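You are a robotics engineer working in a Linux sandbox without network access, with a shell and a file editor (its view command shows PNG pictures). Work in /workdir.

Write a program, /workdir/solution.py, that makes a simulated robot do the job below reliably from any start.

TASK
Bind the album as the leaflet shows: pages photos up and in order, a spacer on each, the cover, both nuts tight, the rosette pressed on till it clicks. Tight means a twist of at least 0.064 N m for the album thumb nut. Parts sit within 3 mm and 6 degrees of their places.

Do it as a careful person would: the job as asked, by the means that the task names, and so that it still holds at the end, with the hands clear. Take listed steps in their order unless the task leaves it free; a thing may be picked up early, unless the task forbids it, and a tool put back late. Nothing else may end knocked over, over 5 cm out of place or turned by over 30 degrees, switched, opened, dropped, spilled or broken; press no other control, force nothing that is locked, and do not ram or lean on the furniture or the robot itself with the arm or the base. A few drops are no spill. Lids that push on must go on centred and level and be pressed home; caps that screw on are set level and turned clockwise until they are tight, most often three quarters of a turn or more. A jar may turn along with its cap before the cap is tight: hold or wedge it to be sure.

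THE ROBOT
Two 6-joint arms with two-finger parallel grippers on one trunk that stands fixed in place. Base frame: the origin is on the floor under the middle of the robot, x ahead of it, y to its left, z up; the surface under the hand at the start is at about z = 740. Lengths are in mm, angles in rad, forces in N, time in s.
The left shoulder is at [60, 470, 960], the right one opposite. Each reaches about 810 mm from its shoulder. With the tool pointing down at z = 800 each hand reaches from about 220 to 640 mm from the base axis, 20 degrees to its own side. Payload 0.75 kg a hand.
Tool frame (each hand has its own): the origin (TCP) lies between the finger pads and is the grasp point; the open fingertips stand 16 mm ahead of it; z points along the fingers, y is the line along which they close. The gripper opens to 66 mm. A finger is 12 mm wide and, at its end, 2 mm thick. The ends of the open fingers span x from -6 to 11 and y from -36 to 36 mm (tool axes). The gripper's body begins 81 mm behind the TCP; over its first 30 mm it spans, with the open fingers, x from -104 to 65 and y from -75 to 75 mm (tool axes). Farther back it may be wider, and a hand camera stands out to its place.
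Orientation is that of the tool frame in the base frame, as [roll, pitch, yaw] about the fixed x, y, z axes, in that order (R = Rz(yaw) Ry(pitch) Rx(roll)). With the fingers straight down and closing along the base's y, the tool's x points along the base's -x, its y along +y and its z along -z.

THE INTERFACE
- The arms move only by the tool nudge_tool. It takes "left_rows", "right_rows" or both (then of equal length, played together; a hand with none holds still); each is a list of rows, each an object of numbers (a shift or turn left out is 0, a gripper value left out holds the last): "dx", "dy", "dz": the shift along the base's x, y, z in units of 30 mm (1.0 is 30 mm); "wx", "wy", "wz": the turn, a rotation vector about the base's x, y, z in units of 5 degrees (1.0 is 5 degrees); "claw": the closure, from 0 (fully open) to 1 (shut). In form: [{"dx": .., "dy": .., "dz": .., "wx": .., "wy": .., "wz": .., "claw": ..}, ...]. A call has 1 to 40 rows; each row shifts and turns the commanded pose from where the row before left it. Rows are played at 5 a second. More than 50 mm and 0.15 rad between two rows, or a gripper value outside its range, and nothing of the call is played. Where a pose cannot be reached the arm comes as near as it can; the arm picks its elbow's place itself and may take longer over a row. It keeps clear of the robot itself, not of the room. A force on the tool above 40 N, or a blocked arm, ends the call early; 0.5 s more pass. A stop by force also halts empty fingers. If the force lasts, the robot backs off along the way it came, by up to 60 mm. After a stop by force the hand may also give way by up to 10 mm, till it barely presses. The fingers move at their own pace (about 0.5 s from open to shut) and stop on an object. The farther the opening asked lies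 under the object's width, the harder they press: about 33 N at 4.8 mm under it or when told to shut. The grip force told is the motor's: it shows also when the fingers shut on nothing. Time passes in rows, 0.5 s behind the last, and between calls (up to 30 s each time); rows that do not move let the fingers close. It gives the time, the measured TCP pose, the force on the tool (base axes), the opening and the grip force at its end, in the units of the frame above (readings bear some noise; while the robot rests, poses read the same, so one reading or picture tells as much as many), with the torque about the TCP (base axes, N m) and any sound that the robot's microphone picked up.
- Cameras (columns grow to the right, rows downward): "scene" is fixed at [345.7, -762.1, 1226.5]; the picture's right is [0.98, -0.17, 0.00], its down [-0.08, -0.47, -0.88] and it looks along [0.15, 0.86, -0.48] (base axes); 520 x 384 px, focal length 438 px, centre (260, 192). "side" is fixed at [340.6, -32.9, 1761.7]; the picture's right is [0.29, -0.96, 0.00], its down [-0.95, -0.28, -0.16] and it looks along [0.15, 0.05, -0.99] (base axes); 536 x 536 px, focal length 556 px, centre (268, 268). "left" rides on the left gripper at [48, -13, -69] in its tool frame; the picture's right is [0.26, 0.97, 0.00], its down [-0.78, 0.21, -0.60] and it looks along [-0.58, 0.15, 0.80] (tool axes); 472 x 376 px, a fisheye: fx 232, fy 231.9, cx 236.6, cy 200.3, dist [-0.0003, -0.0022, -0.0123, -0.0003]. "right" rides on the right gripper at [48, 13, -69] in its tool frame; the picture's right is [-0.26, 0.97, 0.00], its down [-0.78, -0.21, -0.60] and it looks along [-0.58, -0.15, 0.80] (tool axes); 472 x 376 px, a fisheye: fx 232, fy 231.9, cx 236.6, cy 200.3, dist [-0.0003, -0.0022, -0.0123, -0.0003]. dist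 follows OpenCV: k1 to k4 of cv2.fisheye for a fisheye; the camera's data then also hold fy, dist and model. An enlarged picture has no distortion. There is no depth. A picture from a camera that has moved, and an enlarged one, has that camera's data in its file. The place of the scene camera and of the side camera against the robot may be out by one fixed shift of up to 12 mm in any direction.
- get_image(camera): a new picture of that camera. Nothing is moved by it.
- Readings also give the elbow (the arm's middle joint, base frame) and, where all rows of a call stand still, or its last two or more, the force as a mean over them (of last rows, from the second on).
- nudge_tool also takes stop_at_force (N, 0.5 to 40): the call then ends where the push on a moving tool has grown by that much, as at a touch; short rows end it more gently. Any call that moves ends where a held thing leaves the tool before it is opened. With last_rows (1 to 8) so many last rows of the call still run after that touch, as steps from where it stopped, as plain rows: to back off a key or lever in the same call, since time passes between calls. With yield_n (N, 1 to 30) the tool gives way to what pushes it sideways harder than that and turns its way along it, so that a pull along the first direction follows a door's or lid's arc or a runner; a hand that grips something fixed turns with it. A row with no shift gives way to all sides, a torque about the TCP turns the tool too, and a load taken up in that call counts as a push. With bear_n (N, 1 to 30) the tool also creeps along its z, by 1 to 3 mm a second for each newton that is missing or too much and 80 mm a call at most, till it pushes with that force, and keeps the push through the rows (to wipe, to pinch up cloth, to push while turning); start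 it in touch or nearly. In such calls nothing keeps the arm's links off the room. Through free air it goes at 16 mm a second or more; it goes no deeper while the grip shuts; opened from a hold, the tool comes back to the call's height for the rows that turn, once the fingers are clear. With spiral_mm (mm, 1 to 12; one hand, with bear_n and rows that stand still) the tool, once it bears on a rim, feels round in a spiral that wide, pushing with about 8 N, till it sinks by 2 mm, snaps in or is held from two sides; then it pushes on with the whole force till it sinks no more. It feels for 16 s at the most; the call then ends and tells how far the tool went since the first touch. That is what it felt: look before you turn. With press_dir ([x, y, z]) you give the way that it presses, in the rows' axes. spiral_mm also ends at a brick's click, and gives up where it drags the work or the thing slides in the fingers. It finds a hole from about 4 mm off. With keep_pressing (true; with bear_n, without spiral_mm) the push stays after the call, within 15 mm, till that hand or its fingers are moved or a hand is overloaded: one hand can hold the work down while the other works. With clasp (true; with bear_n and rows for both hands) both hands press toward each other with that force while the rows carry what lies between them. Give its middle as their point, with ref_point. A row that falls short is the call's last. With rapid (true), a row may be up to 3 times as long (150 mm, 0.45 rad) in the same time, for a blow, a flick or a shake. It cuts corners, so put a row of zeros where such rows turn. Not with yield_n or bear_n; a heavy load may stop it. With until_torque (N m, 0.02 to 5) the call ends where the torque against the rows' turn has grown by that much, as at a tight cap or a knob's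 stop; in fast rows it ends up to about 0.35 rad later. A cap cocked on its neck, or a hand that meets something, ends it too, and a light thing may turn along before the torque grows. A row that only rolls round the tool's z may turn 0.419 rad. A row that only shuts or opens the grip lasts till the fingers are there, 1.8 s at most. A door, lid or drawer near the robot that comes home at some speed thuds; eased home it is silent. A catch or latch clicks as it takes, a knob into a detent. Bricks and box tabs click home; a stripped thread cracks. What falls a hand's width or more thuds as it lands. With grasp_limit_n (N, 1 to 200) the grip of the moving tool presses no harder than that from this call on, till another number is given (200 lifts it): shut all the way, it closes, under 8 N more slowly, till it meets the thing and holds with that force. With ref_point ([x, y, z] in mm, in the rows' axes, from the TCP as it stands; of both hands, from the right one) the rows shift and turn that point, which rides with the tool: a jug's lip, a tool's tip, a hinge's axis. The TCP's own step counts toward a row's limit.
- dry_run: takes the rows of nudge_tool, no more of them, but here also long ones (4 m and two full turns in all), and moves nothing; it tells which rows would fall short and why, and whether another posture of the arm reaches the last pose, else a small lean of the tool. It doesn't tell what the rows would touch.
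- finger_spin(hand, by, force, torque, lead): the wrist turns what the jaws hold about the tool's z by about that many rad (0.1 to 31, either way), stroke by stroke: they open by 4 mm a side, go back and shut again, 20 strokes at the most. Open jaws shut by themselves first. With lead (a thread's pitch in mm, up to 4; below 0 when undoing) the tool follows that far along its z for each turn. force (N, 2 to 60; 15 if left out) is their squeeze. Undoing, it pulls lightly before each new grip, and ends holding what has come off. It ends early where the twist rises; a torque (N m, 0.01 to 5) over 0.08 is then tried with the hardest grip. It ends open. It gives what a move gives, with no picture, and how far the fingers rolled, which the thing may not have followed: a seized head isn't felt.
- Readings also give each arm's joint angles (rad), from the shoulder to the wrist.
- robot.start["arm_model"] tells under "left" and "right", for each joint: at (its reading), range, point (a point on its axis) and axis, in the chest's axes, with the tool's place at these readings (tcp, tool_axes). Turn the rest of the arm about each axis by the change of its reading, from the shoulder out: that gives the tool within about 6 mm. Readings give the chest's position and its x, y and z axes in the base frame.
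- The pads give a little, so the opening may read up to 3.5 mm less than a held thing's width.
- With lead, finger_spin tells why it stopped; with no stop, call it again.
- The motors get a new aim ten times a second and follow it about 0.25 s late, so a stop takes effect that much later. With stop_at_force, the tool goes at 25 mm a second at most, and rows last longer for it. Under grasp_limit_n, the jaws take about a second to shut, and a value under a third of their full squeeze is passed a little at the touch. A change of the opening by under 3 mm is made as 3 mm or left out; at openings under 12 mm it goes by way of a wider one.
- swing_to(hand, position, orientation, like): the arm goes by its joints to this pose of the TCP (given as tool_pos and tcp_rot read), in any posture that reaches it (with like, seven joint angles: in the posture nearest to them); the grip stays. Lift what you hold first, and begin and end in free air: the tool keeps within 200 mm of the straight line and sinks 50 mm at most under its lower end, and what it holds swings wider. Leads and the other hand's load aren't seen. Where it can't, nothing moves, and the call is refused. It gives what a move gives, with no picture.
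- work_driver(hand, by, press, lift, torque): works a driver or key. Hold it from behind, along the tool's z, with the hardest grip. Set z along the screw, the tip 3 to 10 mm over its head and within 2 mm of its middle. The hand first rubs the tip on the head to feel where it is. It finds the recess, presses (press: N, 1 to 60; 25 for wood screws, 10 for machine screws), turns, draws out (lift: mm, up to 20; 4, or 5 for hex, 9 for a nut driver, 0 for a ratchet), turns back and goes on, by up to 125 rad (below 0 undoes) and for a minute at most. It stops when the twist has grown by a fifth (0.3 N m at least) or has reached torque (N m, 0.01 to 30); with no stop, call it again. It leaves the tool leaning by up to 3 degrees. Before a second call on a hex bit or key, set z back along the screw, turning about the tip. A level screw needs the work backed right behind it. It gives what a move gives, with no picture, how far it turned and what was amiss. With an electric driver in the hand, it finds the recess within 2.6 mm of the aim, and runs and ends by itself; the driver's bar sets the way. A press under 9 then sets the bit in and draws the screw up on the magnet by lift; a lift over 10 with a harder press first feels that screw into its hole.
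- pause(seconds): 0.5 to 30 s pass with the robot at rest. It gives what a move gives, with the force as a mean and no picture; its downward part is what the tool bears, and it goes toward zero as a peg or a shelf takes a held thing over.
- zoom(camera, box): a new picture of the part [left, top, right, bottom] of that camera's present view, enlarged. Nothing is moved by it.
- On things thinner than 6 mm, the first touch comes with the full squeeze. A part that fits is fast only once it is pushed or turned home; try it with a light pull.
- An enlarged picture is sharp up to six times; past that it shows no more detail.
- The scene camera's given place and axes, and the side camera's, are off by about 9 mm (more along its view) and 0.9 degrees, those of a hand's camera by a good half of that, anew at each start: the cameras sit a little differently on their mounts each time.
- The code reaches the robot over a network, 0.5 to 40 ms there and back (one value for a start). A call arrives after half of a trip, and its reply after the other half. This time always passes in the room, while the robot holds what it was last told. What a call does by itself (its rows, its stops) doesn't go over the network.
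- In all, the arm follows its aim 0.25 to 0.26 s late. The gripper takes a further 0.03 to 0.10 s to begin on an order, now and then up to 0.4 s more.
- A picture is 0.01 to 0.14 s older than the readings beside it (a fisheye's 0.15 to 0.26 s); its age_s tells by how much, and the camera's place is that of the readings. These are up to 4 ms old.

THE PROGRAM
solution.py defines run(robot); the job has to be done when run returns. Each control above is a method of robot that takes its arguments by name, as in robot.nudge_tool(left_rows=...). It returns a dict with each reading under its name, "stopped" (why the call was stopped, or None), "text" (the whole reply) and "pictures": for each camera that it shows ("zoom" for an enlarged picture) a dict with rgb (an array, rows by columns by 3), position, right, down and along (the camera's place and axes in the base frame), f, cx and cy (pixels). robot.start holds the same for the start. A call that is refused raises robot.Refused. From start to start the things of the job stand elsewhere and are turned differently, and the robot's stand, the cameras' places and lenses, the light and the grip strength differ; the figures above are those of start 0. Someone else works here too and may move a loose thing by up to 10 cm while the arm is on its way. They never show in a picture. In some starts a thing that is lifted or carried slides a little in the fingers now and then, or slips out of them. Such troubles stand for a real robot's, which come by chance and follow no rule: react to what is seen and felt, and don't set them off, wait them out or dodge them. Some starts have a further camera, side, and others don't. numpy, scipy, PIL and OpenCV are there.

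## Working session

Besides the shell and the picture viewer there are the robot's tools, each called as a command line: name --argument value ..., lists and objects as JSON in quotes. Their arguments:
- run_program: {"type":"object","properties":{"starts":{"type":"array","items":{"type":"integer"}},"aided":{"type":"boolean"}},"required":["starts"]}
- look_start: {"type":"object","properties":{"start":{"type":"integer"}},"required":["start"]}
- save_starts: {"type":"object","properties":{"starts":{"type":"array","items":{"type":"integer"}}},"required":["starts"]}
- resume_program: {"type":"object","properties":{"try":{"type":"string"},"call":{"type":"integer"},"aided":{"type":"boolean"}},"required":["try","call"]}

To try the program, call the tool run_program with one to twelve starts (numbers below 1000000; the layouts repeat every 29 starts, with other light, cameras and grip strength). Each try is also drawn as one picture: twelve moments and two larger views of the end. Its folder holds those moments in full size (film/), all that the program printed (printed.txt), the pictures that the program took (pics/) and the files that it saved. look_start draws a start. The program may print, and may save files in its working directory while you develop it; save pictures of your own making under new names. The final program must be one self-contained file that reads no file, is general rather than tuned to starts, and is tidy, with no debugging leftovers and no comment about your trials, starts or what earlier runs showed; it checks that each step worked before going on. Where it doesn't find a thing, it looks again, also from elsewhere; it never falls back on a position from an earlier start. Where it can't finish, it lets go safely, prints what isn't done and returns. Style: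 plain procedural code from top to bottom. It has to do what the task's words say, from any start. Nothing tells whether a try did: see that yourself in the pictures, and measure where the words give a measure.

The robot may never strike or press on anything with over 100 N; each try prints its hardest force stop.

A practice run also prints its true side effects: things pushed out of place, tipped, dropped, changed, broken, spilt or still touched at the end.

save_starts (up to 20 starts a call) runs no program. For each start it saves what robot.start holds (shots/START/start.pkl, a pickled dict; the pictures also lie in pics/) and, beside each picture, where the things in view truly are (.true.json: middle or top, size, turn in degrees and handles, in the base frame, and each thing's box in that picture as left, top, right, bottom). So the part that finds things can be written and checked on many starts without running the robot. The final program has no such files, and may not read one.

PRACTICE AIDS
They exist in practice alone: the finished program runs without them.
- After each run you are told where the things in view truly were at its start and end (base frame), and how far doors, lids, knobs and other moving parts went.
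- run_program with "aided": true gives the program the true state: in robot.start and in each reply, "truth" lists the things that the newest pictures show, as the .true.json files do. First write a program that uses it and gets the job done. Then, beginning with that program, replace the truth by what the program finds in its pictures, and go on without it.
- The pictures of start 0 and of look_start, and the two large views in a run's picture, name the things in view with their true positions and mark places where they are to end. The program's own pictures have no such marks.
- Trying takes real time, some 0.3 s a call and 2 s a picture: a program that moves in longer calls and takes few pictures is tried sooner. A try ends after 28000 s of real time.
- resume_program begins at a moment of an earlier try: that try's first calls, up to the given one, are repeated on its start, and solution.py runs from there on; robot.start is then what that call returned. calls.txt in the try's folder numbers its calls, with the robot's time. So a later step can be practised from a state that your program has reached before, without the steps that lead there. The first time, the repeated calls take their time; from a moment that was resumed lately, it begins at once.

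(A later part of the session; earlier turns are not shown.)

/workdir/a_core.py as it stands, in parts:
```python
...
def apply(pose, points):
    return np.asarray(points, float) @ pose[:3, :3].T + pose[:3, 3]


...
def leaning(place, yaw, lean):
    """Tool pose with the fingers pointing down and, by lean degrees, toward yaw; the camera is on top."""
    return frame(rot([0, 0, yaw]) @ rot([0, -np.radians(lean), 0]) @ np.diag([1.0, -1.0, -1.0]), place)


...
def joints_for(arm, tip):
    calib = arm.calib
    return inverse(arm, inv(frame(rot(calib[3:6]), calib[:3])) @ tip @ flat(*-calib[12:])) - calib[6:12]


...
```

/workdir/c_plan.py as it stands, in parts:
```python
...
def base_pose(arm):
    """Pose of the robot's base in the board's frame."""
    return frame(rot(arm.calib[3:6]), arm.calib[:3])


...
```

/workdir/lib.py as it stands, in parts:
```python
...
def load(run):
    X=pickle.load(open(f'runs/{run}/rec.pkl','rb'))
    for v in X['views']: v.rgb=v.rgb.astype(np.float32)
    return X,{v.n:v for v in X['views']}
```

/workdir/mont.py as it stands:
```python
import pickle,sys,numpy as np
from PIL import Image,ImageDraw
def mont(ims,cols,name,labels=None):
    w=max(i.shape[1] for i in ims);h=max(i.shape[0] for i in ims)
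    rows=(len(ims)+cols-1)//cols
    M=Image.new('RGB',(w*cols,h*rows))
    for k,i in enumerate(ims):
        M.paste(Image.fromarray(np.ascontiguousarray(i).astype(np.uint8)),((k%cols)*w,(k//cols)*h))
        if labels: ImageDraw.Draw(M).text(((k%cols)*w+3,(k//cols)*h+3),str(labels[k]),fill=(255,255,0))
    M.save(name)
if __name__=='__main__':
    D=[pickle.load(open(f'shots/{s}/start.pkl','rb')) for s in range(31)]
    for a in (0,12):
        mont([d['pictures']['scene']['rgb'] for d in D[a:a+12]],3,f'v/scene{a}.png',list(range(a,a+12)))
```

View /workdir/v/a.png

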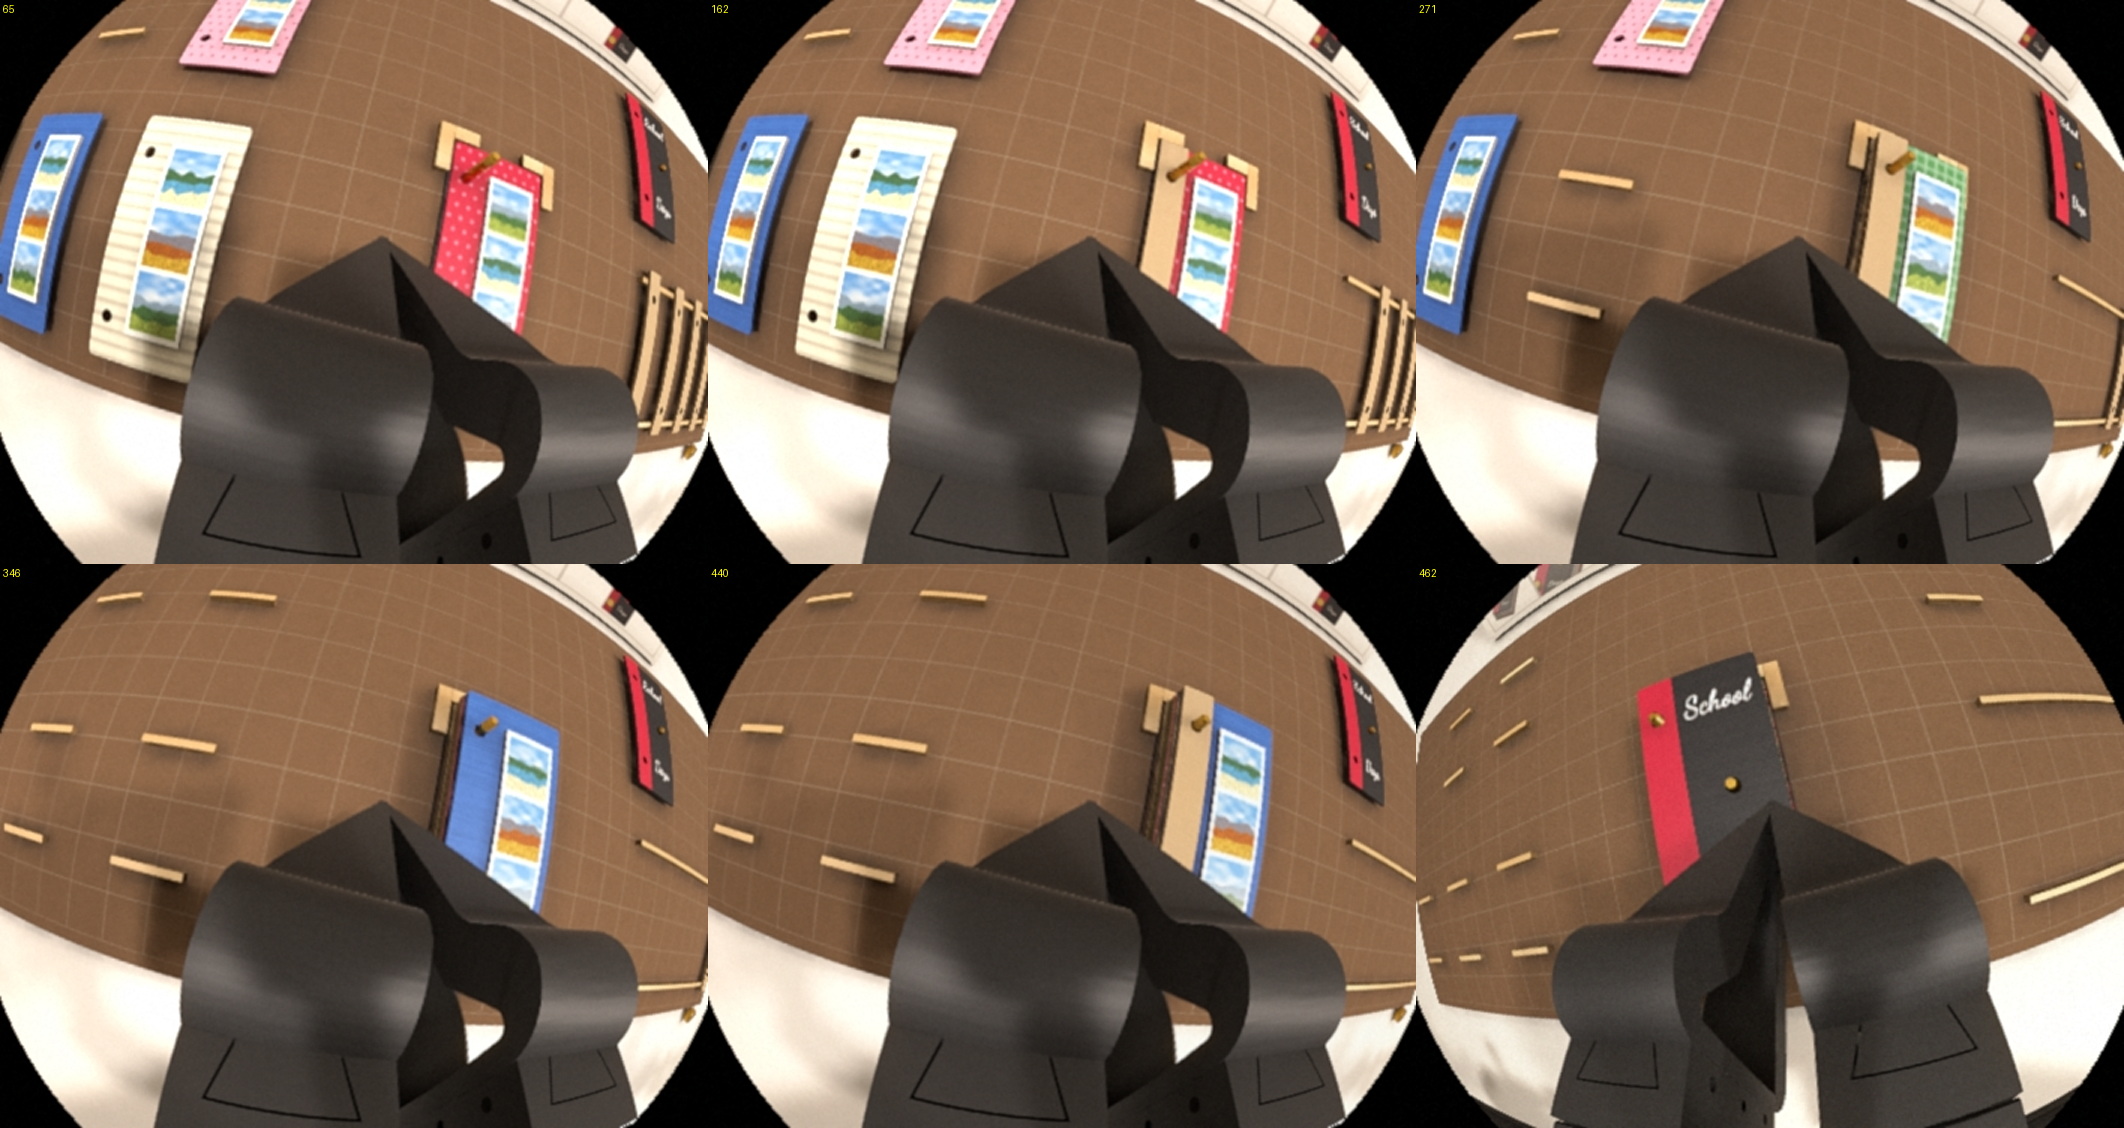

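```bash
cd /workdir && sed -n 22,80p runs/033_start27/printed.txt | cut -c1-150; awk '/plan rosette/{f=1} f' runs/033_start11/printed.txt | cut -c1-200 | head -60;  awk '/plan rosette/{f=1} f' runs/033_start6/printed.txt | cut -c1-200 | head; grep -a "rosette" runs/033_start6/printed.txt | head -3
```

```text
  found rosette 0.67 1.0 [  72.7 -348.2    1.5] -0.0 False
  sight back cover 1.0 [-0.8 -0.1 -0.4  6.8 -0.8 -5.7]
CHECKPOINT prepare call 44 real 85
  plan red page 0.0 left (31, 0, 0) -0.0 None
  sight red page 0.93 [  2.8   0.2  -0.8 -13.3   7.6   1.5]
  pick red page [ 0.8  0.7 -0.2  2.9 11.7  8.9] [-0.4  1.4 -0.8  7.4 17.  11.3] 54.9
  hold 0.96 [ 0.1  0.1 -0.1  3.3 12.2  6.8] 54.9
  above [-0.5  1.9  3.3  7.1  2.6 -3.8]
  hold 0.96 [ 0.  -0.  -0.   0.6  0.9 -0.2] 54.9
  hold 0.98 [ 0.   0.   0.  -0.5  7.2 -0.7] 54.9
  in False [ 0.8 -0.6 -3.1 -6.5  5.1  3.4]
  hold 0.89 [-0.1  0.1 -0.4 -0.  -4.4  1.6] 54.9
  down [23.3  1.2] [-0.2 -1.  23.1  4.9 -2.8 -5.2]
  release [ 0.4 -0.6  2.1  0.9 -0.2 -2.6]
  posts 0.85 -0.0 [[40.0, 20.4], [-43.8, 22.2]]
  seated 1.0 0.48 1.2 1.2 [ 0.1  1.   1.2 -8.8 -4.7 -4.8]
CHECKPOINT stack_up red page call 65 real 142
  plan spacer 6.0 right (31, 0, 0) -0.0 (array([-125.,  -62.,    0.]), np.float64(0.0))
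  sight spacer 0.98 [-0.  -0.2 -0.6  3.5 -7.  -0.2]
  pick spacer [ 1.3 -0.1  1.5  2.5 -3.  -4.7] [ 0.6 -0.6  0.8 -0.   1.6 -4.1] 15.0
  release [-1.1  0.9  4.4 -0.   2.3 -0.5]
  plan spacer 0.0 left (31, 0, 0) 0.0 None
  sight spacer 1.0 [ -1.3   0.2  -0.5  -6.7 -17.7  -2.2]
  pick spacer [-0.2 -0.9  0.7 -4.7 -1.2 -3.3] [-0.2 -0.3  0.3 -3.2 -1.6 -2.8] 15.0
  hold 1.0 [ 0.1  0.4  0.3 -0.8 -5.5 -9.7] 15.0
  above [-2.   0.1  5.1  2.3  4.  -4.3]
  hold 0.98 [ 0.   0.1  0.2 -1.8  5.1 -0.8] 15.0
  hold 1.0 [ 0.3  0.1  0.6 -2.7 32.8 -4.6] 15.0
  in False [ 3.2 -0.5  0.8 -8.7 19.8 -5.6]
  hold 1.0 [ -0.7   0.1   0.4  -0.8 -14.6   3.1] 15.0
  above [-0.8  0.1  4.9  3.9 -0.2 -5.9]
  hold 1.0 [ 0.5  0.2  0.6 -2.6 24.5 -6. ] 15.0
  hold 1.0 [-0.6  0.   0.5 -1.  42.   3.3] 15.0
  in False [ 2.  -0.7  2.5 -4.9 30.6  4. ]
  hold 1.0 [ -0.6   0.1   0.2   0.7 -14.3   0.8] 15.0
  above [ 0.5  1.7  6.4  3.2  1.8 -2.5]
  hold 1.0 [ 0.   0.1  0.6 -1.  14.1 -1.2] 15.0
  hold 1.0 [-0.5 -0.  -0.2 -0.7 32.   5.6] 15.0
  in False [ 1.2 -2.1  3.3 -9.9 18.7  6.7]
  hold 1.0 [  0.2  -0.1  -0.7   0.2 -13.2   1.9] 15.0
  above [ 0.7  0.1  7.  -1.2 -1.2 -0.6]
  hold 1.0 [ 0.2 -0.2 -0.6 -0.5 -4.2  3.9] 15.0
  hold 0.98 [ 0.6  0.1  0.1 -0.3 20.9 -4.9] 15.0
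  in True [-2.   0.9 -6.7  7.2 24.  -8.8]
  hold 0.95 [ -0.4  -0.1  -0.4  -0.4 -21.5   4.3] 15.0
  above [-1.3  0.6  6.   1.6  4.4 -2.5]
  hold 1.0 [ -0.1  -0.1  -0.4  -0.5 -11.2   2.6] 15.0
  hold 1.0 [ 0.4 -0.   0.1 -0.6 24.2 -1.2] 15.0
  in True [ 3.1 -1.2  1.4 -4.1  8.  -3.2]
  hold 1.0 [ -0.1  -0.1  -0.3   0.1 -15.    1.8] 15.0
  above [ 0.6  0.7  7.8 -2.1 -1.8  1.4]
  hold 1.0 [ 0.2  0.2  0.8 -0.5 21.2 -4.9] 15.0
  hold 1.0 [-0.3 -0.  -0.   0.7 21.6  2.8] 15.0
  in False [ 0.6 -3.   2.  -5.3 10.5 -7. ]
  hold 1.0 [ 0.5  0.1  0.5 -0.4 17.2 -5.2] 15.0
  above [ 0.8  0.   7.8 -1.  -3.3 -2.2]
  hold 0.98 [-0.7  0.   0.3  0.1 -9.8  3.4] 15.0
  hold 0.91 [ 0.4  0.2 -0.1 -0.2  3.9 -6.9] 15.0
  in False [ -1.1   1.7  -6.5   8.    7.2 -11.4]
  plan rosette 8.0 right (42, 0, 0) 15.0 None
  locate right 150 0.89 0.11 [ 1.3  4.4 -0.8 10.9 -1.7  0.9]
  sight rosette 1.0 [ 0.3 -0.2 -1.1 21.6  7.4  0. ]
  pick rosette [ 0.2 -0.1  0.4  6.4 -6.1 -0.9] [-0.1  0.4  0.3  6.2 -5.8  0.3] 28.6
  hold 0.91 [ 0.2  0.2 -0.1 -0.6  2.4 -0. ] 28.6
  stud 0.85 [0.  0.2 5. ]
  above [ 0.4 -1.1  5.7 -5.7  0.3  3.2]
  hold 1.0 [-0.1 -0.  -0.1 -2.2  5.6 -0. ] 28.6
  hold 0.98 [-0.1  0.  -0.1 -0.6  5.2 -0. ] 28.6
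  in False [-0.7 -0.5 -6.2 -4.2  1.9  2.3]
  touch [-0.2  1.8  2.1  6.7  0.4  4.2]
  press 8 [-0.9, -2.2, 9.3] [-0.5  1.   1.2 10.2 13.  -2.1] [541 122 783] -117 0 | [461 122 783] -9 0 | [503  98 787] 1 0 | [501 102 765] -90 0 |
  press 13 [4.4, 4.3, 14.1] [-0.8  0.4  0.1 11.4 17.6 -7.9] [541 122 783] -117 0 | [461 122 783] -9 0 | [503  98 787] 1 1 | [501 102 765] -90 0 |
  press 18 [5.4, 6.3, 18.3] [ -1.   -0.1  -0.4  13.   24.3 -10.7] [541 121 783] -117 0 | [461 122 783] -8 0 | [503  97 787] 1 0 | [501 102 765] -90 0 |
  press 22 [0.2, -2.5, 24.7] [ -2.   -1.6  -1.3   8.6  39.  -16.7] [541 121 783] -117 0 | [461 122 783] -8 0 | [502  96 786] 1 2 | [501 102 765] -90 0 |
  press 26 [4.7, 4.9, 27.4] [ -2.1  -1.8  -1.7  10.1  42.3 -20.2] [541 121 783] -116 0 | [461 121 783] -8 0 | [501  96 786] 1 1 | [501 101 765] -90 0 |
  press 29 [0.8, 0.2, 31.9] [ -4.9  -4.9 -11.3  -9.3  50.4 -13.9] [541 121 783] -116 0 | [461 121 783] -8 0 | [501  95 788] -1 4 | [501 101 765] -90 0 |
  sight rosette 0 
  found rosette 0.42 0.51 [-80.2  26.    2.6] 1.0 False
  found rosette 0.43 0.29 [-78.2  22.7   2. ] 0.0 False
  found rosette 0.38 0.4 [-77.3  25.4  16.8] -0.0 False
  found rosette 0.49 0.51 [-58.4   8.5   4.2] 0.0 False
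  found rosette 0.45 0.62 [-100.1    7.2    6. ] -1.0 False
  found rosette 0.4 0.61 [-16.6   5.2   7. ] 0.0 False
  found rosette 0.46 0.51 [-65.6  16.6  14.3] -0.0 False
  found rosette 0.39 0.69 [-108.2   13.5   17. ] -0.0 False
  found rosette 0.36 0.6 [-27.9  15.   18.8] -0.0 False
  found rosette 0.42 0.54 [-75.5  31.6  32.6] 0.0 False
  found rosette 0.46 0.42 [-101.    35.3    6.2] -0.0 False
  found rosette 0.45 0.42 [-58.9  34.4   6.5] 1.0 False
  found rosette 0.41 0.52 [-107.3   19.    18.2] 0.0 False
  found rosette 0.41 0.42 [-66.1  23.5  18. ] 1.0 False
  found rosette 0.36 0.4 [-73.8  11.5  32.4] 1.0 False
  found rosette 0.35 0.54 [-115.     8.7   29.4] -0.0 False
  found rosette 0.45 0.57 [-96.8  38.4   4.7] -0.0 False
  found rosette 0.41 0.62 [-107.6   26.3   18.5] -0.0 False
  found rosette 0.44 0.32 [-76.    6.5  32.1] -0.0 False
  found rosette 0.36 0.5 [-119.     8.6   31.5] 0.0 False
  found rosette 0.42 0.89 [-90.4  23.1   7.8] 0.0 False
  plan rosette 0.3 left (25, 0, 0) -30.0 None
  sight rosette 0 
  found rosette 0.41 0.46 [-27.8  13.9   6.7] -0.0 False
  found rosette 0.42 0.49 [-33.   15.7  17.9] 0.0 False
  found rosette 0.42 0.48 [-38.9  17.3  29.7] -0.0 False
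  found rosette 0.37 0.98 [-39.2  -5.2   7.9] 0.0 False
  plan rosette 36.8 left (31, 0, 0) 0.0 None
  sight rosette 0.99 [ -1.9   1.5   0.1 -10.9   4.4   0. ]
  pick rosette [  0.2   0.6  -1.1 -10.9  -7.8  -6.1] [ 0.   1.  -1.3 -7.9 -6.7 -7.4] 29.7
  hold 0.97 [ 0.5  0.9 -0.  -7.   1.7 -0. ] 29.7
  stud 0.83 [ 0.2 -1.4  5. ]
  above [ 0.4  1.1  5.8  1.3 -0.5  4.5]
  hold 0.95 [-0.  -0.1 -0.  -5.7  3.1 -0. ] 29.7
  hold 0.97 [-0.  -0.1 -0.  -6.2  3.7 -0. ] 29.7
  in False [-0.2  0.4 -6.3 -4.7  6.1  3.1]
  touch [ 0.2 -0.7  1.7  4.6 -4.  -5.4]
   [call 691 nudge_tool] heard: snap
  press 8 [5.0, -5.0, 9.1] [ -0.9   0.1   0.2 -26.6  20.5  26. ] [541 121 783] -116 0 | [461 121 783] -8 0 | [500  92 782] -2 0 | [501 101 765] -90 0 |
  sight rosette 0.98 [ -1.2  -0.4   2.2  26.2 -11.9  -0. ]
CHECKPOINT press_on rosette call 696 real 4389
The album is bound.
  plan rosette inf right (0, 0, 0) 0.0 None
Stopped: the rosette is out of reach
Not done: rosette
calls 663 real 4357 03:34 04:47 
........................................................................................................................................................................................................
  found rosette 0.58 1.0 [ 166.6 -240.9   -0.5] 0.0 False
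  plan rosette inf right (0, 0, 0) 0.0 None
Stopped: the rosette is out of reach
```

```bash
cd /workdir && cat > t45.py <<'E'
from lib import *
run,a,b=sys.argv[1],int(sys.argv[2]),int(sys.argv[3])
X=pickle.load(open(f'runs/{run}/rec.pkl','rb'))
hand=sys.argv[4]; keys=sys.argv[5].split(',')
for n in range(a,min(b,len(X['rec']))+1):
    k,kw,r=X['rec'][n-1]
    if 'clock' not in r: print(n,k); continue
    T=[t for t in r.get('truth',[]) if any(x in t['name'] for x in keys)]
    print(n,k[:5],len(kw.get(hand+'_rows',[])),r['clock'],np.array(r[hand+'_tool_pos']),np.array(r[hand+'_force']),r[hand+'_opening'],' | '.join('%s %s %s %s %s'%(t['name'][-6:],np.array(t['centre'],int),int(t['yaw']),t['tilt'],np.array(t['foot_top_z'],int)) for t in T))
E
python3 t45.py 033_start11 562 594 right rosette,"front cover"; python3 t45.py 033_start11 680 696 left rosette,"front cover"; for s in 1 27; do awk '/plan rosette/{f=1} f' runs/033_start$s/printed.txt | cut -c1-200 | head -22; done
```

```text
562 nudge 8 1573.7 [ 700.9 -168.5  764.9] [-6.5 -4.  -0.2] 44.0  cover [501 102 778] -91 0 [773 782] | osette [ 713 -168  752] -31 0 [746 758]
563 nudge 6 1575.6 [ 701.9 -168.5  763.6] [-1.9 -1.2  1.1] 44.0  cover [501 102 778] -91 0 [773 782] | osette [ 713 -168  752] -31 0 [746 758]
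564 nudge 6 1577.3 [ 701.4 -168.1  760.8] [-0.3 -0.5 -0.2] 44.0  cover [501 102 778] -91 0 [773 782] | osette [ 713 -168  752] -31 0 [746 758]
565 nudge 2 1579.0 [ 702.  -168.7  760.9] [4.6 2.3 0.3] 28.6  cover [501 102 778] -91 0 [773 782] | osette [ 713 -168  752] -30 0 [746 758]
566 nudge 29 1585.4 [468.5  63.1 814.2] [ 0.6  2.  -0.6] 28.6  cover [501 102 778] -91 0 [773 782] | osette [478  70 807] 0 1 [801 814]
567 swing 0 1586.1 [468.3  63.1 814.1] [ 0.1  1.  -0.8] 28.6  cover [501 102 778] -91 0 [773 782] | osette [477  70 807] 0 1 [801 814]
568 get_image
569 nudge 10 1588.8 [492.   84.7 809.8] [-2.4 -3.7  0.4] 28.6  cover [501 102 778] -91 0 [773 782] | osette [501  92 803] 0 0 [797 809]
570 nudge 16 1592.5 [492.5  85.7 801.5] [-2.  -3.   0.1] 28.6  cover [501 102 778] -91 0 [773 782] | osette [502  93 795] 0 0 [788 801]
571 get_image
572 nudge 22 1597.7 [490.9  86.4 790.1] [-3.8 -5.6  1.4] 28.6  cover [500 102 778] -91 0 [773 782] | osette [500  93 783] 0 1 [777 790]
573 get_image
574 nudge 2 1598.8 [491.2  86.5 789.8] [-3.5 -5.7  0.2] 38.6  cover [500 102 778] -91 0 [773 782] | osette [500  93 784] 1 0 [778 790]
575 nudge 10 1601.3 [490.4  85.4 795.7] [ 7.4 10.9 -3.3] 38.6  cover [500 102 778] -91 0 [773 782] | osette [500  93 784] 1 0 [778 790]
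576 nudge 9 1603.6 [493.4  90.  809.2] [3.2 5.7 0.2] 27.7  cover [501 102 778] -91 0 [773 782] | osette [503  98 797] 1 0 [791 803]
577 nudge 17 1607.6 [495.2  87.9 804.8] [ 0.3  0.5 -0.4] 27.7  cover [501 102 778] -91 0 [773 782] | osette [505  95 793] 1 1 [786 799]
578 nudge 20 1612.1 [493.6  91.  800. ] [-4.7 -6.7  2.3] 27.7  cover [501 102 778] -91 0 [773 782] | osette [504  99 788] 1 0 [782 794]
579 nudge 3 1613.2 [493.6  90.  799. ] [-0.9 -2.2  9.3] 27.7  cover [500 101 777] -91 1 [772 782] | osette [503  98 787] 1 0 [781 793]
580 nudge 3 1614.3 [493.3  89.5 798. ] [ 4.4  4.3 14.1] 27.7  cover [500 101 777] -91 1 [772 782] | osette [503  98 787] 1 1 [781 793]
581 nudge 3 1615.4 [493.2  89.  797.6] [ 5.4  6.3 18.3] 27.7  cover [500 101 777] -90 2 [771 782] | osette [503  97 787] 1 0 [780 793]
582 nudge 3 1616.5 [492.3  87.7 796.8] [ 0.2 -2.5 24.7] 28.0  cover [500 101 776] -90 2 [771 782] | osette [502  96 786] 1 2 [780 793]
583 nudge 3 1617.7 [492.2  87.4 796.5] [ 4.7  4.9 27.4] 28.0  cover [500 101 776] -90 2 [771 782] | osette [501  96 786] 1 1 [780 792]
584 nudge 3 1618.8 [489.5  84.2 787.1] [ 0.8  0.2 31.9] 28.3  cover [500 101 778] -90 1 [773 783] | osette [501  95 788] -1 4 [781 795]
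585 nudge 3 1619.9 [493.6  89.1 794.8] [ 2.   1.1 -0.5] 28.3  cover [500 101 778] -90 0 [774 782] | osette [506  99 796] 0 1 [790 803]
586 nudge 9 1622.2 [492.6  88.1 811.1] [ 0.4  0.4 -2.4] 28.3  cover [500 101 778] -90 0 [774 782] | osette [506  98 812] 0 2 [806 819]
587 nudge 7 1624.2 [492.7  85.  810. ] [-5.7 -7.4  0.1] 66.1  cover [500 101 778] -90 0 [773 782] | osette [509 101 786] -1 14 [775 797]
588 swing 0 1624.9 [492.4  86.2 810.5] [ 5.3  5.8 -0.8] 66.1  cover [500 101 778] -90 0 [773 782] | osette [509 101 786] -1 14 [775 797]
589 get_image
590 nudge 2 1626.0 [492.4  86.1 810.5] [ 4.9  5.  -0.8] 66.1  cover [500 101 778] -90 0 [773 782] | osette [509 101 786] -1 14 [775 797]
591 nudge 13 1629.2 [493.2  86.3 842.8] [ 4.9  6.4 -1.1] 66.1  cover [500 101 778] -90 0 [773 782] | osette [509 101 786] -1 14 [775 797]
592 swing 0 1629.9 [493.2  86.3 842.7] [ 4.8  8.2 -0.3] 66.1  cover [500 101 778] -90 0 [773 782] | osette [509 101 786] -1 14 [775 797]
593 get_image
594 nudge 15 1633.8 [493.6  86.6 892.8] [6.5 7.6 1.3] 66.1  cover [500 101 778] -90 0 [773 782] | osette [509 101 786] -1 14 [775 797]
680 get_image
681 nudge 9 1801.1 [492.9  99.6 813.5] [ 0.1  0.2 -2.1] 29.7  cover [500 101 778] -90 0 [773 782] | osette [500  92 806] -2 13 [795 816]
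682 nudge 15 1804.7 [493.9 100.5 805.3] [-1.5  2.5 -0.7] 29.7  cover [500 101 778] -90 0 [773 782] | osette [501  93 797] -1 13 [787 808]
683 get_image
684 nudge 20 1809.4 [493.5 100.  793.6] [ 0.4  0.  -1. ] 29.7  cover [500 101 778] -90 0 [773 782] | osette [500  92 785] -2 13 [775 796]
685 get_image
686 nudge 2 1810.7 [493.7  99.9 793.8] [-2.4  2.8 -2. ] 37.8  cover [500 101 778] -90 0 [773 782] | osette [500  92 784] -2 0 [778 790]
687 nudge 10 1813.3 [494.1 100.4 807.4] [ 2.4 -2.1 -0.6] 37.8  cover [500 101 778] -90 0 [773 782] | osette [500  92 784] -2 0 [778 790]
688 nudge 6 1815.0 [497.9  99.6 813.1] [ 1.8 -3.4 -0.7] 12.6  cover [500 101 778] -90 0 [773 782] | osette [500  92 784] -2 0 [778 790]
689 nudge 15 1818.5 [498.8 101.5 806.8] [ 3.2 -3.3 -1.4] 12.6  cover [500 101 778] -90 0 [773 782] | osette [500  92 784] -2 0 [778 790]
690 nudge 19 1822.9 [497.8  99.8 801.4] [-0.8  1.9  1.3] 12.9  cover [500 101 777] -90 0 [773 782] | osette [501  91 783] -3 0 [777 789]
691 nudge 3 1824.0 [496.9 100.7 800.3] [ 5.  -5.   9.1] 12.9  cover [500 101 778] -90 0 [773 782] | osette [500  92 782] -2 0 [776 788]
692 nudge 2 1824.9 [497.8  99.6 802.3] [-0.3  1.3  0.4] 12.6  cover [500 101 778] -90 0 [773 782] | osette [500  92 783] -2 0 [777 789]
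693 nudge 8 1827.0 [497.4 100.2 821.3] [-0.1  0.9 -2.4] 12.6  cover [500 101 778] -90 0 [773 782] | osette [500  92 783] -2 0 [777 789]
694 nudge 7 1829.0 [493.3 101.  812.7] [-1.7  2.  -2.5] 65.5  cover [500 101 778] -90 0 [773 782] | osette [500  92 783] -2 0 [777 789]
695 swing 0 1829.7 [493.4 100.9 812.8] [-1.8  2.9 -1.9] 65.5  cover [500 101 778] -90 0 [773 782] | osette [500  92 783] -2 0 [777 789]
696 get_image
  plan rosette 0.3 right (36, 0, 0) 15.0 None
  sight rosette 1.0 [ 0.  -0.5 -0.8 17.4  1.8  0. ]
  pick rosette [ 1.  -0.9  0.5  2.4 -3.9 -2. ] [ 0.3 -0.7  0.1  2.8 -0.5 -2.2] 28.5
  hold 0.97 [ 1.6  0.2  0.   0.2 -2.8  0. ] 28.5
  stud 0.86 [ 1.2 -1.   5. ]
  above [-0.6 -1.8  4.2 -3.5  2.6  1.4]
  hold 0.98 [ 0.  -0.  -0.  -0.5 -3.9  0. ] 28.5
  hold 0.97 [-0.1 -0.1 -0.  -5.8  2.1  0. ] 28.5
  in False [ 1.8  1.9 -1.1  1.9 -6.8 -4.1]
  above [ 0.2 -2.3  5.  -4.1  3.3 -5.4]
  hold 0.97 [ 0.1  0.1  0.  -0.4 -3.   0. ] 28.5
  hold 0.95 [ 0.   0.   0.  -0.4 -3.   0. ] 28.5
  in False [ 0.2  1.5 -3.7  8.1 -4.5  3.7]
  touch [ 0.1  1.6  2.9  5.3 -5.6  2. ]
  press 8 [-0.2, -0.8, 8.9] [ -0.7   0.7   1.2  19.7  19.4 -10.3] [543  72 783] 4 0 | [463  72 783] 91 0 | [503  43 782] -46 2 | [503  52 765] -90 0 |
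   [call 748 nudge_tool] heard: snap
  press 13 [5.3, 4.4, 14.0] [ -1.    0.7   1.2  28.6  30.4 -16.3] [543  72 783] 4 0 | [463  72 783] 91 0 | [502  43 782] -46 0 | [503  52 765] -90 0 |
  sight rosette 0.99 [ -1.7   0.7   1.9  -3.9 -28.7  -0. ]
CHECKPOINT press_on rosette call 753 real 6923
The album is bound.
calls 757 real 6927 03:34 05:29 
........................................................................................................................................................................................................
  plan rosette 0.3 right (31, 0, 0) -0.0 None
  sight rosette 0.99 [-0.4  0.3  1.5  5.7 -3.7  0. ]
  pick rosette [ 0.7  0.2  1.5  4.  -7.4 -1.4] [-0.6  0.3  0.6  1.4 -1.   2.6] 29.0
  hold 0.92 [ 1.7  1.3  0.1  0.3 -0.4  0. ] 29.0
  stud 0.85 [0.6 0.4 5. ]
  above [ 0.5 -1.6  4.9 -4.8 -1.8 -2.7]
  hold 0.86 [ 0.1 -0.6  0.1 -2.5 -0.8  0. ] 29.0
  hold 0.85 [-0.1 -0.   0.1 -3.2 -1.5  0. ] 29.0
  in False [-0.1 -0.2 -5.7 -4.8  0.7  1.3]
  touch [ 0.9  1.   2.2  6.4 -1.9  3.7]
   [call 721 nudge_tool] heard: snap
  press 8 [0.4, -0.7, 7.7] [ 0.3  0.2  0.6 15.7 13.7 -5.1] [545  71 783] -107 0 | [465  71 783] -122 0 | [505  42 782] 12 0 | [504  51 765] -90 0 |
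  sight rosette 0.99 [ -0.1  -0.4   2.7 -17.1 -10.2   0. ]
CHECKPOINT press_on rosette call 726 real 4750
The album is bound.
calls 730 real 4755 03:34 04:53 
........................................................................................................................................................................................................
```

```bash
cd /workdir && cat > t46.py <<'E'
from lib import *
import json,glob
for s in range(29):
    T={}
    for f in glob.glob(f'shots/{s}/pics/*.true.json'):
        d=json.load(open(f)); d=d if isinstance(d,list) else d.get('things',d)
        for t in d: T[(t['name'],tuple(np.round(t['centre'])))]=t
    st=pickle.load(open(f'shots/{s}/start.pkl','rb')); ch=np.array(st['chest position'])
    out=''
    for (n,c),t in T.items():
        if 'rosette' in n or 'nut' in n:
            out+=' %s %s t%d R=%.0f'%(n[-3:],np.array(c,int),t['tilt'],np.hypot(c[0]-60-ch[0],c[1]+470-ch[1]))
        if 'board' in n: out='B%s'%(np.array(c[:2],int))+out
    print(s,ch,out)
X=pickle.load(open('runs/033_start6/states.pkl','rb'));W=pickle.loads(X[max(X)]);arm=W['arms']['right']
print(arm.limits,arm.calib)
ros=W['things'][-1].pose;print(ros)
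sh=apply(base_pose(arm),arm.points[1]);print(sh)
for lean in (36,39,42,44,46,48,50,55):
  for z in (2,8,14):
    best=None
    yaw=np.arctan2(*(ros[:2,3]-sh[:2])[::-1])
    for R in np.arange(680,780,1.):
        q=joints_for(arm,leaning([sh[0]+R*np.cos(yaw),sh[1]+R*np.sin(yaw),z],yaw+0.1,lean))
        if q[1]<arm.limits[1,1]-0.025: best=(R,q)
    print(lean,z,best)
print(np.linalg.norm(ros[:2,3]-sh[:2]))
E
python3 t46.py
```

```text
0 [ -0.    0.  959.8] B[560  50] nut [ 374 -260  746] t0 R=378 nut [ 501 -356  746] t0 R=455 tte [ 633 -242  752] t0 R=617
1 [  0.   -0.1 960. ] B[560  50] nut [445 -41 752] t0 R=576 nut [ 428 -348  746] t0 R=388 tte [ 690 -222  752] t0 R=677
2 [  0.    0.1 960. ] B[560   0] nut [468 -64 752] t0 R=576 nut [ 604 -360  752] t0 R=555 tte [ 687 -302  752] t0 R=649
3 [  0.2   0.2 959.9] B[560   0] nut [ 598 -347  752] t0 R=552 nut [ 332 -427  746] t0 R=275 tte [ 698 -246  752] t0 R=676
4 [ -0.1   0.  960. ] B[560  50] nut [ 568 -326  752] t0 R=528 nut [ 505 -347  746] t0 R=462 tte [ 677 -301  752] t0 R=640
5 [ -0.1   0.1 959.9] B[610   0] nut [ 499 -111  752] t0 R=567 nut [ 388 -344  746] t0 R=351 tte [ 659 -328  752] t0 R=616
6 [  0.1   0.1 960.1] B[560  50] nut [ 571 -181  752] t0 R=587 nut [ 554 -358  746] t0 R=506 tte [ 729 -190  750] t16 R=725
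7 [ -0.    0.  959.9] B[560  50] nut [ 543 -349  746] t0 R=498 nut [389  59 746] t0 R=623 tte [ 677 -235  752] t0 R=660
8 [ -0.   -0.2 959.9] B[560 100] nut [368  44 746] t0 R=599 nut [ 586 -332  746] t0 R=544 tte [ 711 -163  752] t0 R=720
9 [  0.    0.1 959.9] B[560  50] nut [ 581 -293  752] t0 R=550 nut [434 -36 752] t0 R=573 tte [ 679 -253  752] t0 R=656
10 [  0.1  -0.1 960.2] B[560  50] nut [ 602 -350  746] t0 R=555 nut [ 578 -197  752] t0 R=585 tte [ 680 -238  752] t0 R=662
11 [  0.1  -0.  959.9] B[560 100] nut [502 -15 752] t0 R=634 nut [ 438 -297  746] t0 R=416 tte [ 716 -170  752] t0 R=721
12 [  0.1  -0.2 959.9] B[560 100] nut [477  29 752] t0 R=650 nut [409  34 752] t0 R=613 tte [ 621 -141  752] t0 R=650
13 [ -0.1  -0.1 959.9] B[560 -50] nut [ 410 -440  746] t0 R=351 nut [ 449 -111  752] t0 R=529 tte [ 670 -361  752] t0 R=620
14 [  0.1  -0.2 960.1] B[560  50] nut [ 388 -279  746] t0 R=380 nut [ 561 -374  746] t0 R=510 tte [ 659 -319  752] t0 R=618
15 [ -0.1  -0.  960.1] B[560  50] nut [ 438 -367  746] t0 R=392 nut [ 580 -308  752] t0 R=545 tte [ 633 -273  752] t0 R=606
16 [  0.1  -0.1 959.9] B[610   0] nut [503 -85 752] t0 R=587 nut [463 -76 752] t0 R=564 tte [ 669 -337  752] t0 R=623
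17 [ -0.1   0.  960. ] B[560  50] nut [412 -53 752] t0 R=546 nut [341  13 746] t0 R=559 tte [ 668 -275  752] t0 R=639
18 [ -0.   -0.2 959.9] B[560  50] nut [ 466 -360  746] t0 R=421 nut [407  36 752] t0 R=614 tte [ 646 -250  752] t0 R=626
19 [  0.1   0.  959.9] B[560   0] nut [ 568 -378  752] t0 R=516 nut [ 549 -431  746] t0 R=490 tte [ 678 -235  752] t0 R=661
20 [ -0.   -0.  959.9] B[560   0] nut [402 -56 752] t0 R=537 nut [ 443 -396  746] t0 R=390 tte [ 630 -335  752] t0 R=586
21 [ -0.1   0.2 960.1] B[560  50] nut [ 505 -381  746] t0 R=454 nut [ 439 -373  746] t0 R=391 tte [ 651 -302  752] t0 R=614
22 [  0.1   0.2 960. ] B[560  50] nut [415  17 752] t0 R=602 nut [ 362 -353  746] t0 R=324 tte [ 688 -206  752] t0 R=681
23 [  0.1   0.2 960. ] B[560   0] nut [ 548 -391  746] t0 R=494 nut [ 574 -347  752] t0 R=528 tte [ 639 -384  751] t22 R=585
24 [  0.1   0.1 960.1] B[560  50] nut [ 568 -376  746] t0 R=517 nut [ 519 -376  746] t0 R=468 tte [ 625 -189  752] t0 R=631
25 [  0.   -0.  959.9] B[560  50] nut [475 -57 752] t0 R=585 nut [ 385 -207  746] t0 R=418 tte [ 686 -279  752] t0 R=654
26 [  0.1  -0.1 960. ] B[560  50] nut [ 386 -118  746] t0 R=480 nut [ 510 -378  746] t0 R=459 tte [ 668 -290  752] t0 R=634
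27 [  0.1  -0.1 960. ] B[560  50] nut [ 435 -371  746] t0 R=388 nut [ 392 -288  748] t29 R=379 tte [ 633 -298  752] t0 R=598
28 [  0.1  -0.1 960.2] B[560 100] nut [ 480 -335  746] t0 R=441 nut [ 588 -299  746] t0 R=555 tte [ 627 -229  752] t0 R=616
[[-3.05  3.05]
 [-1.82  1.22]
 [ 0.03  3.11]
 [-3.05  3.05]
 [-1.83  2.2 ]
 [-3.05  3.05]] [-544.77  -47.68 -749.21    0.      0.     -0.05    0.04   -0.     -0.01    0.03   -0.02   -0.01    0.31    0.8    15.2 ]
[[   1.     -0.      0.    167.8 ]
 [   0.      1.      0.   -240.29]
 [   0.      0.      1.     -2.  ]
 [   0.      0.      0.      1.  ]]
[-504.44 -520.79  210.35]
36 2 (np.float64(713.0), array([0.38, 1.19, 0.7 , 0.09, 0.67, 2.96]))
36 8 (np.float64(715.0), array([0.38, 1.19, 0.67, 0.08, 0.69, 2.97]))
36 14 (np.float64(716.0), array([0.39, 1.19, 0.66, 0.08, 0.7 , 2.97]))
39 2 (np.float64(720.0), array([0.38, 1.2 , 0.72, 0.11, 0.59, 2.94]))
39 8 (np.float64(722.0), array([0.38, 1.2 , 0.69, 0.11, 0.61, 2.94]))
39 14 (np.float64(723.0), array([0.38, 1.19, 0.68, 0.1 , 0.63, 2.95]))
42 2 (np.float64(725.0), array([0.38, 1.19, 0.75, 0.14, 0.51, 2.91]))
42 8 (np.float64(728.0), array([0.38, 1.2 , 0.72, 0.14, 0.54, 2.92]))
42 14 (np.float64(730.0), array([0.38, 1.2 , 0.7 , 0.13, 0.56, 2.92]))
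44 2 (np.float64(729.0), array([0.38, 1.19, 0.76, 0.17, 0.46, 2.88]))
44 8 (np.float64(731.0), array([0.38, 1.19, 0.75, 0.16, 0.48, 2.89]))
44 14 (np.float64(733.0), array([0.38, 1.19, 0.73, 0.16, 0.5 , 2.9 ]))
46 2 (np.float64(732.0), array([0.38, 1.19, 0.78, 0.21, 0.41, 2.84]))
46 8 (np.float64(734.0), array([0.38, 1.19, 0.77, 0.2 , 0.43, 2.86]))
46 14 (np.float64(737.0), array([0.38, 1.2 , 0.74, 0.18, 0.45, 2.87]))
48 2 (np.float64(735.0), array([0.38, 1.19, 0.8 , 0.25, 0.36, 2.8 ]))
48 8 (np.float64(737.0), array([0.38, 1.19, 0.79, 0.24, 0.38, 2.81]))
48 14 (np.float64(740.0), array([0.38, 1.2 , 0.76, 0.22, 0.4 , 2.83]))
50 2 (np.float64(737.0), array([0.38, 1.19, 0.83, 0.32, 0.31, 2.73]))
50 8 (np.float64(740.0), array([0.38, 1.19, 0.8 , 0.29, 0.33, 2.76]))
50 14 (np.float64(742.0), array([0.38, 1.19, 0.78, 0.28, 0.35, 2.78]))
55 2 (np.float64(741.0), array([0.38, 1.19, 0.88, 0.67, 0.19, 2.38]))
55 8 (np.float64(744.0), array([0.38, 1.19, 0.86, 0.59, 0.2 , 2.46]))
55 14 (np.float64(747.0), array([0.38, 1.19, 0.84, 0.53, 0.22, 2.53]))
728.4062430687835
```

```bash
cd /workdir && cat > t47.py <<'E'
import re,glob,sys,numpy as np
for f in sorted(sum([glob.glob('runs/%s_*/printed.txt'%a) for a in sys.argv[1:]],[])):
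    name='';k=0
    for l in open(f,errors='ignore'):
        if l.startswith('  pick'): name=l.split('[')[0][7:];k=0; pk=l.strip()
        m=re.match(r'  hold ([\d.]+) \[(.*?)\] ([\d.]+)',l)
        if m:
            k+=1;e=np.array(m[2].split(),float)
            if abs(e[2])>1.2 or abs(e[0])>2 or abs(e[4])>50: print(f.split('/')[1],name,k,m[1],e,m[3])
        if 'left the tool' in l: print(f.split('/')[1],name,k,'LEFT',l.strip()[:50])
E
python3 t47.py 026 027 028 029 030 031 032 033 | grep -v "030_start1.*LEFT"; python3 - <<'E'
import pickle,glob
for d in ['033_start11','033_start8','033_start16']:
    X=pickle.load(open(f'/workdir/runs/{d}/rec.pkl','rb'))
    print(d,max(r[h+'_joint angles'][1] for k,kw,r in X['rec'] if 'clock' in r for h in ('left','right')))
E
```

```text
026_start1 front cover  2 0.96 [-0.2 -0.5 -1.9 -2.6 49.9 -8. ] 57.3
026_start1 nut  0 LEFT [call 305 nudge_tool] left joints allow a turn abo
032_start16 red page  3 LEFT [call 58 nudge_tool] stopped in row 11 (left hand)
032_start16 spacer  1 0.97 [-0.   0.2 -1.6 -1.1 64.3  0.3] 14.9
032_start16 spacer  6 0.99 [-7.000e-01  1.000e-01 -4.600e+00 -1.300e+00  1.906e+02 -2.900e+00] 14.9
032_start16 spacer  9 0.94 [-0.  -0.1 -1.6 -0.6 53.4 -0.3] 14.9
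032_start16 spacer  12 0.91 [ -1.9   0.4  -3.2   0.6 193.1   2.1] 14.9
032_start16 spacer  3 0.96 [ -0.    0.1   1.7  -0.5 -71.8   4.4] 14.9
032_start16 spacer  6 0.93 [ -0.1   0.2   1.7  -1.3 -58.6  -0.1] 14.9
032_start16 spacer  9 0.96 [ -0.8  -0.4  -5.3  -0.5 188.8 -13.3] 14.9
032_start16 spacer  12 0.88 [ -2.5   0.6  -1.2  -0.5 123.6  10.7] 14.9
032_start16 spacer  15 1.0 [ 1.8 -0.3 -2.5 -0.8 13.7  3.1] 14.9
032_start16 spacer  18 0.88 [ -1.    0.2  -1.5   0.5 106.5  -1.3] 14.9
032_start16 spacer  21 0.9 [-0.6  0.4 -1.   3.1 89.3  5.4] 14.9
032_start16 spacer  1 0.97 [-1.4  0.2  1.5  0.2 -1.1 -5.1] 14.9
032_start16 spacer  3 0.97 [-1.000e-01  2.000e-01 -1.700e+00 -9.000e-01  1.495e+02  2.200e+00] 15.1
032_start16 cream page  3 0.99 [-0.2  0.  -1.6  2.5 69.9  0.4] 55.1
032_start16 cream page  3 0.98 [-6.000e-01  1.000e-01 -4.100e+00  5.000e+00  1.702e+02  1.000e+00] 55.1
032_start16 cream page  6 0.98 [-0.1  0.  -1.8 -0.8 65.9  0.5] 55.1
032_start16 cream page  9 0.93 [-5.000e-01  1.000e-01 -2.300e+00  5.900e+00  1.101e+02 -0.000e+00] 55.1
032_start16 cream page  21 0.95 [-0.4  0.1 -1.7  8.7 78.4 -0.9] 55.1
032_start16 cream page  9 0.97 [-0.2  0.1 -2.   2.9 74.7  0.7] 55.1
032_start16 cream page  12 0.95 [-3.00e-01  1.00e-01 -2.60e+00  7.30e+00  1.13e+02 -2.00e-01] 55.1
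032_start16 cream page  18 0.78 [ 5.700e+00  1.000e-01 -2.100e+00  8.500e+00  1.084e+02  4.000e+00] 55.1
032_start16 cream page  21 0.92 [ -3.8  -0.1  -0.7  -4.  -15.   -2.6] 55.1
032_start16 cream page  3 0.96 [-1.000e-01  1.000e-01 -1.400e+00  1.500e+00  1.201e+02 -2.800e+00] 55.1
032_start16 cream page  6 0.98 [ -0.4  -0.   -2.2   1.6 158.9  -3.1] 55.1
032_start16 cream page  9 0.76 [ 7.300e+00  1.000e-01 -3.000e+00  7.600e+00  1.965e+02  2.000e+00] 55.1
032_start16 cream page  12 0.75 [ -7.2   0.5   1.1  24.2 -78.9 -12.8] 54.3
032_start16 cream page  12 LEFT [call 479 nudge_tool] stopped in row 2 (left hand)
032_start27 cream page  6 0.96 [-0.1 -0.1 -0.3 10.5 97.3  0.1] 54.9
032_start27 cream page  12 0.98 [-0.2  0.1 -0.1  9.2 94.5  0.2] 54.9
032_start27 cream page  18 0.98 [ 0.  -0.   0.  10.6 76.7 -0.1] 54.9
032_start27 cream page  21 0.98 [-1.000e-01  0.000e+00 -1.000e-01  1.570e+01  1.153e+02 -1.900e+00] 54.9
032_start27 cream page  3 0.95 [ -0.    0.   -0.2  -5.  103.7   0.3] 54.9
032_start27 cream page  12 0.98 [-0.2 -0.1 -0.2  1.2 99.8  3. ] 54.9
032_start27 cream page  18 0.99 [-0.   0.   0.1 -0.4 65.3  1.6] 54.9
032_start27 cream page  3 0.96 [-1.000e-01 -0.000e+00 -4.000e-01  9.700e+00  1.397e+02 -1.500e+00] 54.9
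032_start27 cream page  6 0.96 [-1.000e-01  1.000e-01 -2.000e-01  4.400e+00  1.116e+02 -8.000e-01] 54.9
032_start27 cream page  9 0.98 [ -0.2  -0.   -0.2   8.8 112.7   0.7] 54.9
032_start27 cream page  21 0.98 [ -0.2   0.   -0.2  12.5 105.9  -0.3] 54.9
032_start27 cream page  3 0.94 [-1.000e-01  0.000e+00 -3.000e-01  3.600e+00  1.028e+02 -5.000e-01] 54.9
032_start27 cream page  9 0.96 [-1.000e-01 -1.000e-01 -5.000e-01  9.700e+00  1.276e+02  1.000e+00] 54.9
032_start27 cream page  18 0.99 [-0.1 -0.  -0.   6.6 82.7  1.3] 54.9
032_start27 cream page  3 0.96 [-0.000e+00 -1.000e-01 -6.000e-01  7.700e+00  1.166e+02  2.000e-01] 54.9
032_start27 cream page  21 0.95 [ -0.   -0.1   0.5  -0.4 -94.6  -0.5] 54.9
032_start27 cream page  21 1.0 [-0.2 -0.  -0.3  8.8 73.7  1.1] 54.9
032_start8 spacer  3 0.88 [-0.2  0.  -0.5 -0.2 82.5  1.4] 14.9
032_start8 spacer  6 0.84 [-3.6 -0.2 -0.3 -2.  34.4 31. ] 14.9
033_start1 cream page  2 0.98 [-0.  -0.  -3.4 -8.5 48.2 -3.3] 55.0
033_start1 spacer  2 0.99 [-0.1  0.2 -1.5 -0.7 58.6  4.6] 14.8
033_start1 spacer  7 0.9 [ -1.7  -0.4   1.    0.1 -53.1   5.3] 14.8
033_start11 blue page  3 0.97 [ -0.1  -0.1   0.3   1.1 -70.9   1.3] 55.2
033_start16 red page  1 0.84 [11.1  1.8 -3.9 10.3 68.2  1. ] 55.1
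033_start16 red page  5 0.94 [-0.  -0.2 -1.9 -5.9 46.1 -6.6] 57.0
033_start16 red page  9 0.96 [ 0.9  0.  -1.4  4.3 28.6  1.7] 57.0
033_start16 red page  12 0.91 [ 1.3  0.2 -1.7  9.6 37.1  2.9] 57.0
033_start16 red page  15 0.92 [ 0.1  0.  -1.4  2.5 29.9 -0.8] 57.0
033_start16 red page  18 0.95 [-0.1  0.1 -1.4  5.5 33.  -1. ] 57.0
033_start16 pink page  4 0.98 [  0.   -0.    2.8   0.6 -61.6  -1. ] 55.1
033_start16 pink page  5 0.97 [ -0.1  -0.1   2.3   0.  -63.7  -0.8] 55.1
033_start16 pink page  6 0.97 [ -0.1  -0.    2.8   2.1 -70.5  -1.2] 55.1
033_start16 pink page  6 LEFT [call 477 nudge_tool] stopped in row 1 (left hand)
033_start3 spacer  1 1.0 [ -0.6  -0.2  -1.3   1.    6.6 -13.1] 14.8
033_start3 blue page  1 0.96 [ 0.1  0.1 -3.  -2.4 42.4  3.6] 55.0
033_start3 front cover  1 0.84 [-1.1  0.1 -1.6  8.1 39.4 -7.1] 56.9
033_start3 front cover  2 0.89 [  0.8   0.2  -2.9   4.7 -23.9   3.1] 56.9
033_start6 red page  1 0.8 [-3.4 -0.2  0.3  2.5 16.5 -4.5] 54.9
033_start6 red page  2 0.94 [ 3.3  0.3 -2.9 -2.1 35.7  4.7] 54.9
033_start6 green page  1 0.77 [-5.  -1.4  2.4 -0.1 72.1  5.3] 54.9
033_start6 green page  2 0.68 [ 11.    0.7  -1.1  -0.8 158.1  -0.2] 54.9
033_start6 pink page  1 0.73 [-3.3 -0.1  0.5  8.9 16.8 -5.1] 55.2
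033_start6 pink page  2 0.99 [ 3.2  0.3 -3.1  1.2 27.6  7. ] 55.2
033_start8 red page  1 0.75 [  3.4   0.3  -2.4   0.6 179.5   3.6] 55.0
033_start8 red page  2 0.97 [  -3.3   -0.2   -2.1   -1.3 -108.7   -1.2] 55.0
033_start8 cream page  2 LEFT [call 97 nudge_tool] stopped in row 7 (left hand):
033_start8 cream page  14 0.85 [ -0.2  -0.3  -1.8  -7.8  59.4 -11.9] 55.0
033_start8 cream page  18 0.84 [-0.1  0.1 -1.2  6.5 57.8 -2.6] 55.0
033_start11 1.196
033_start8 1.155
033_start16 1.199
```

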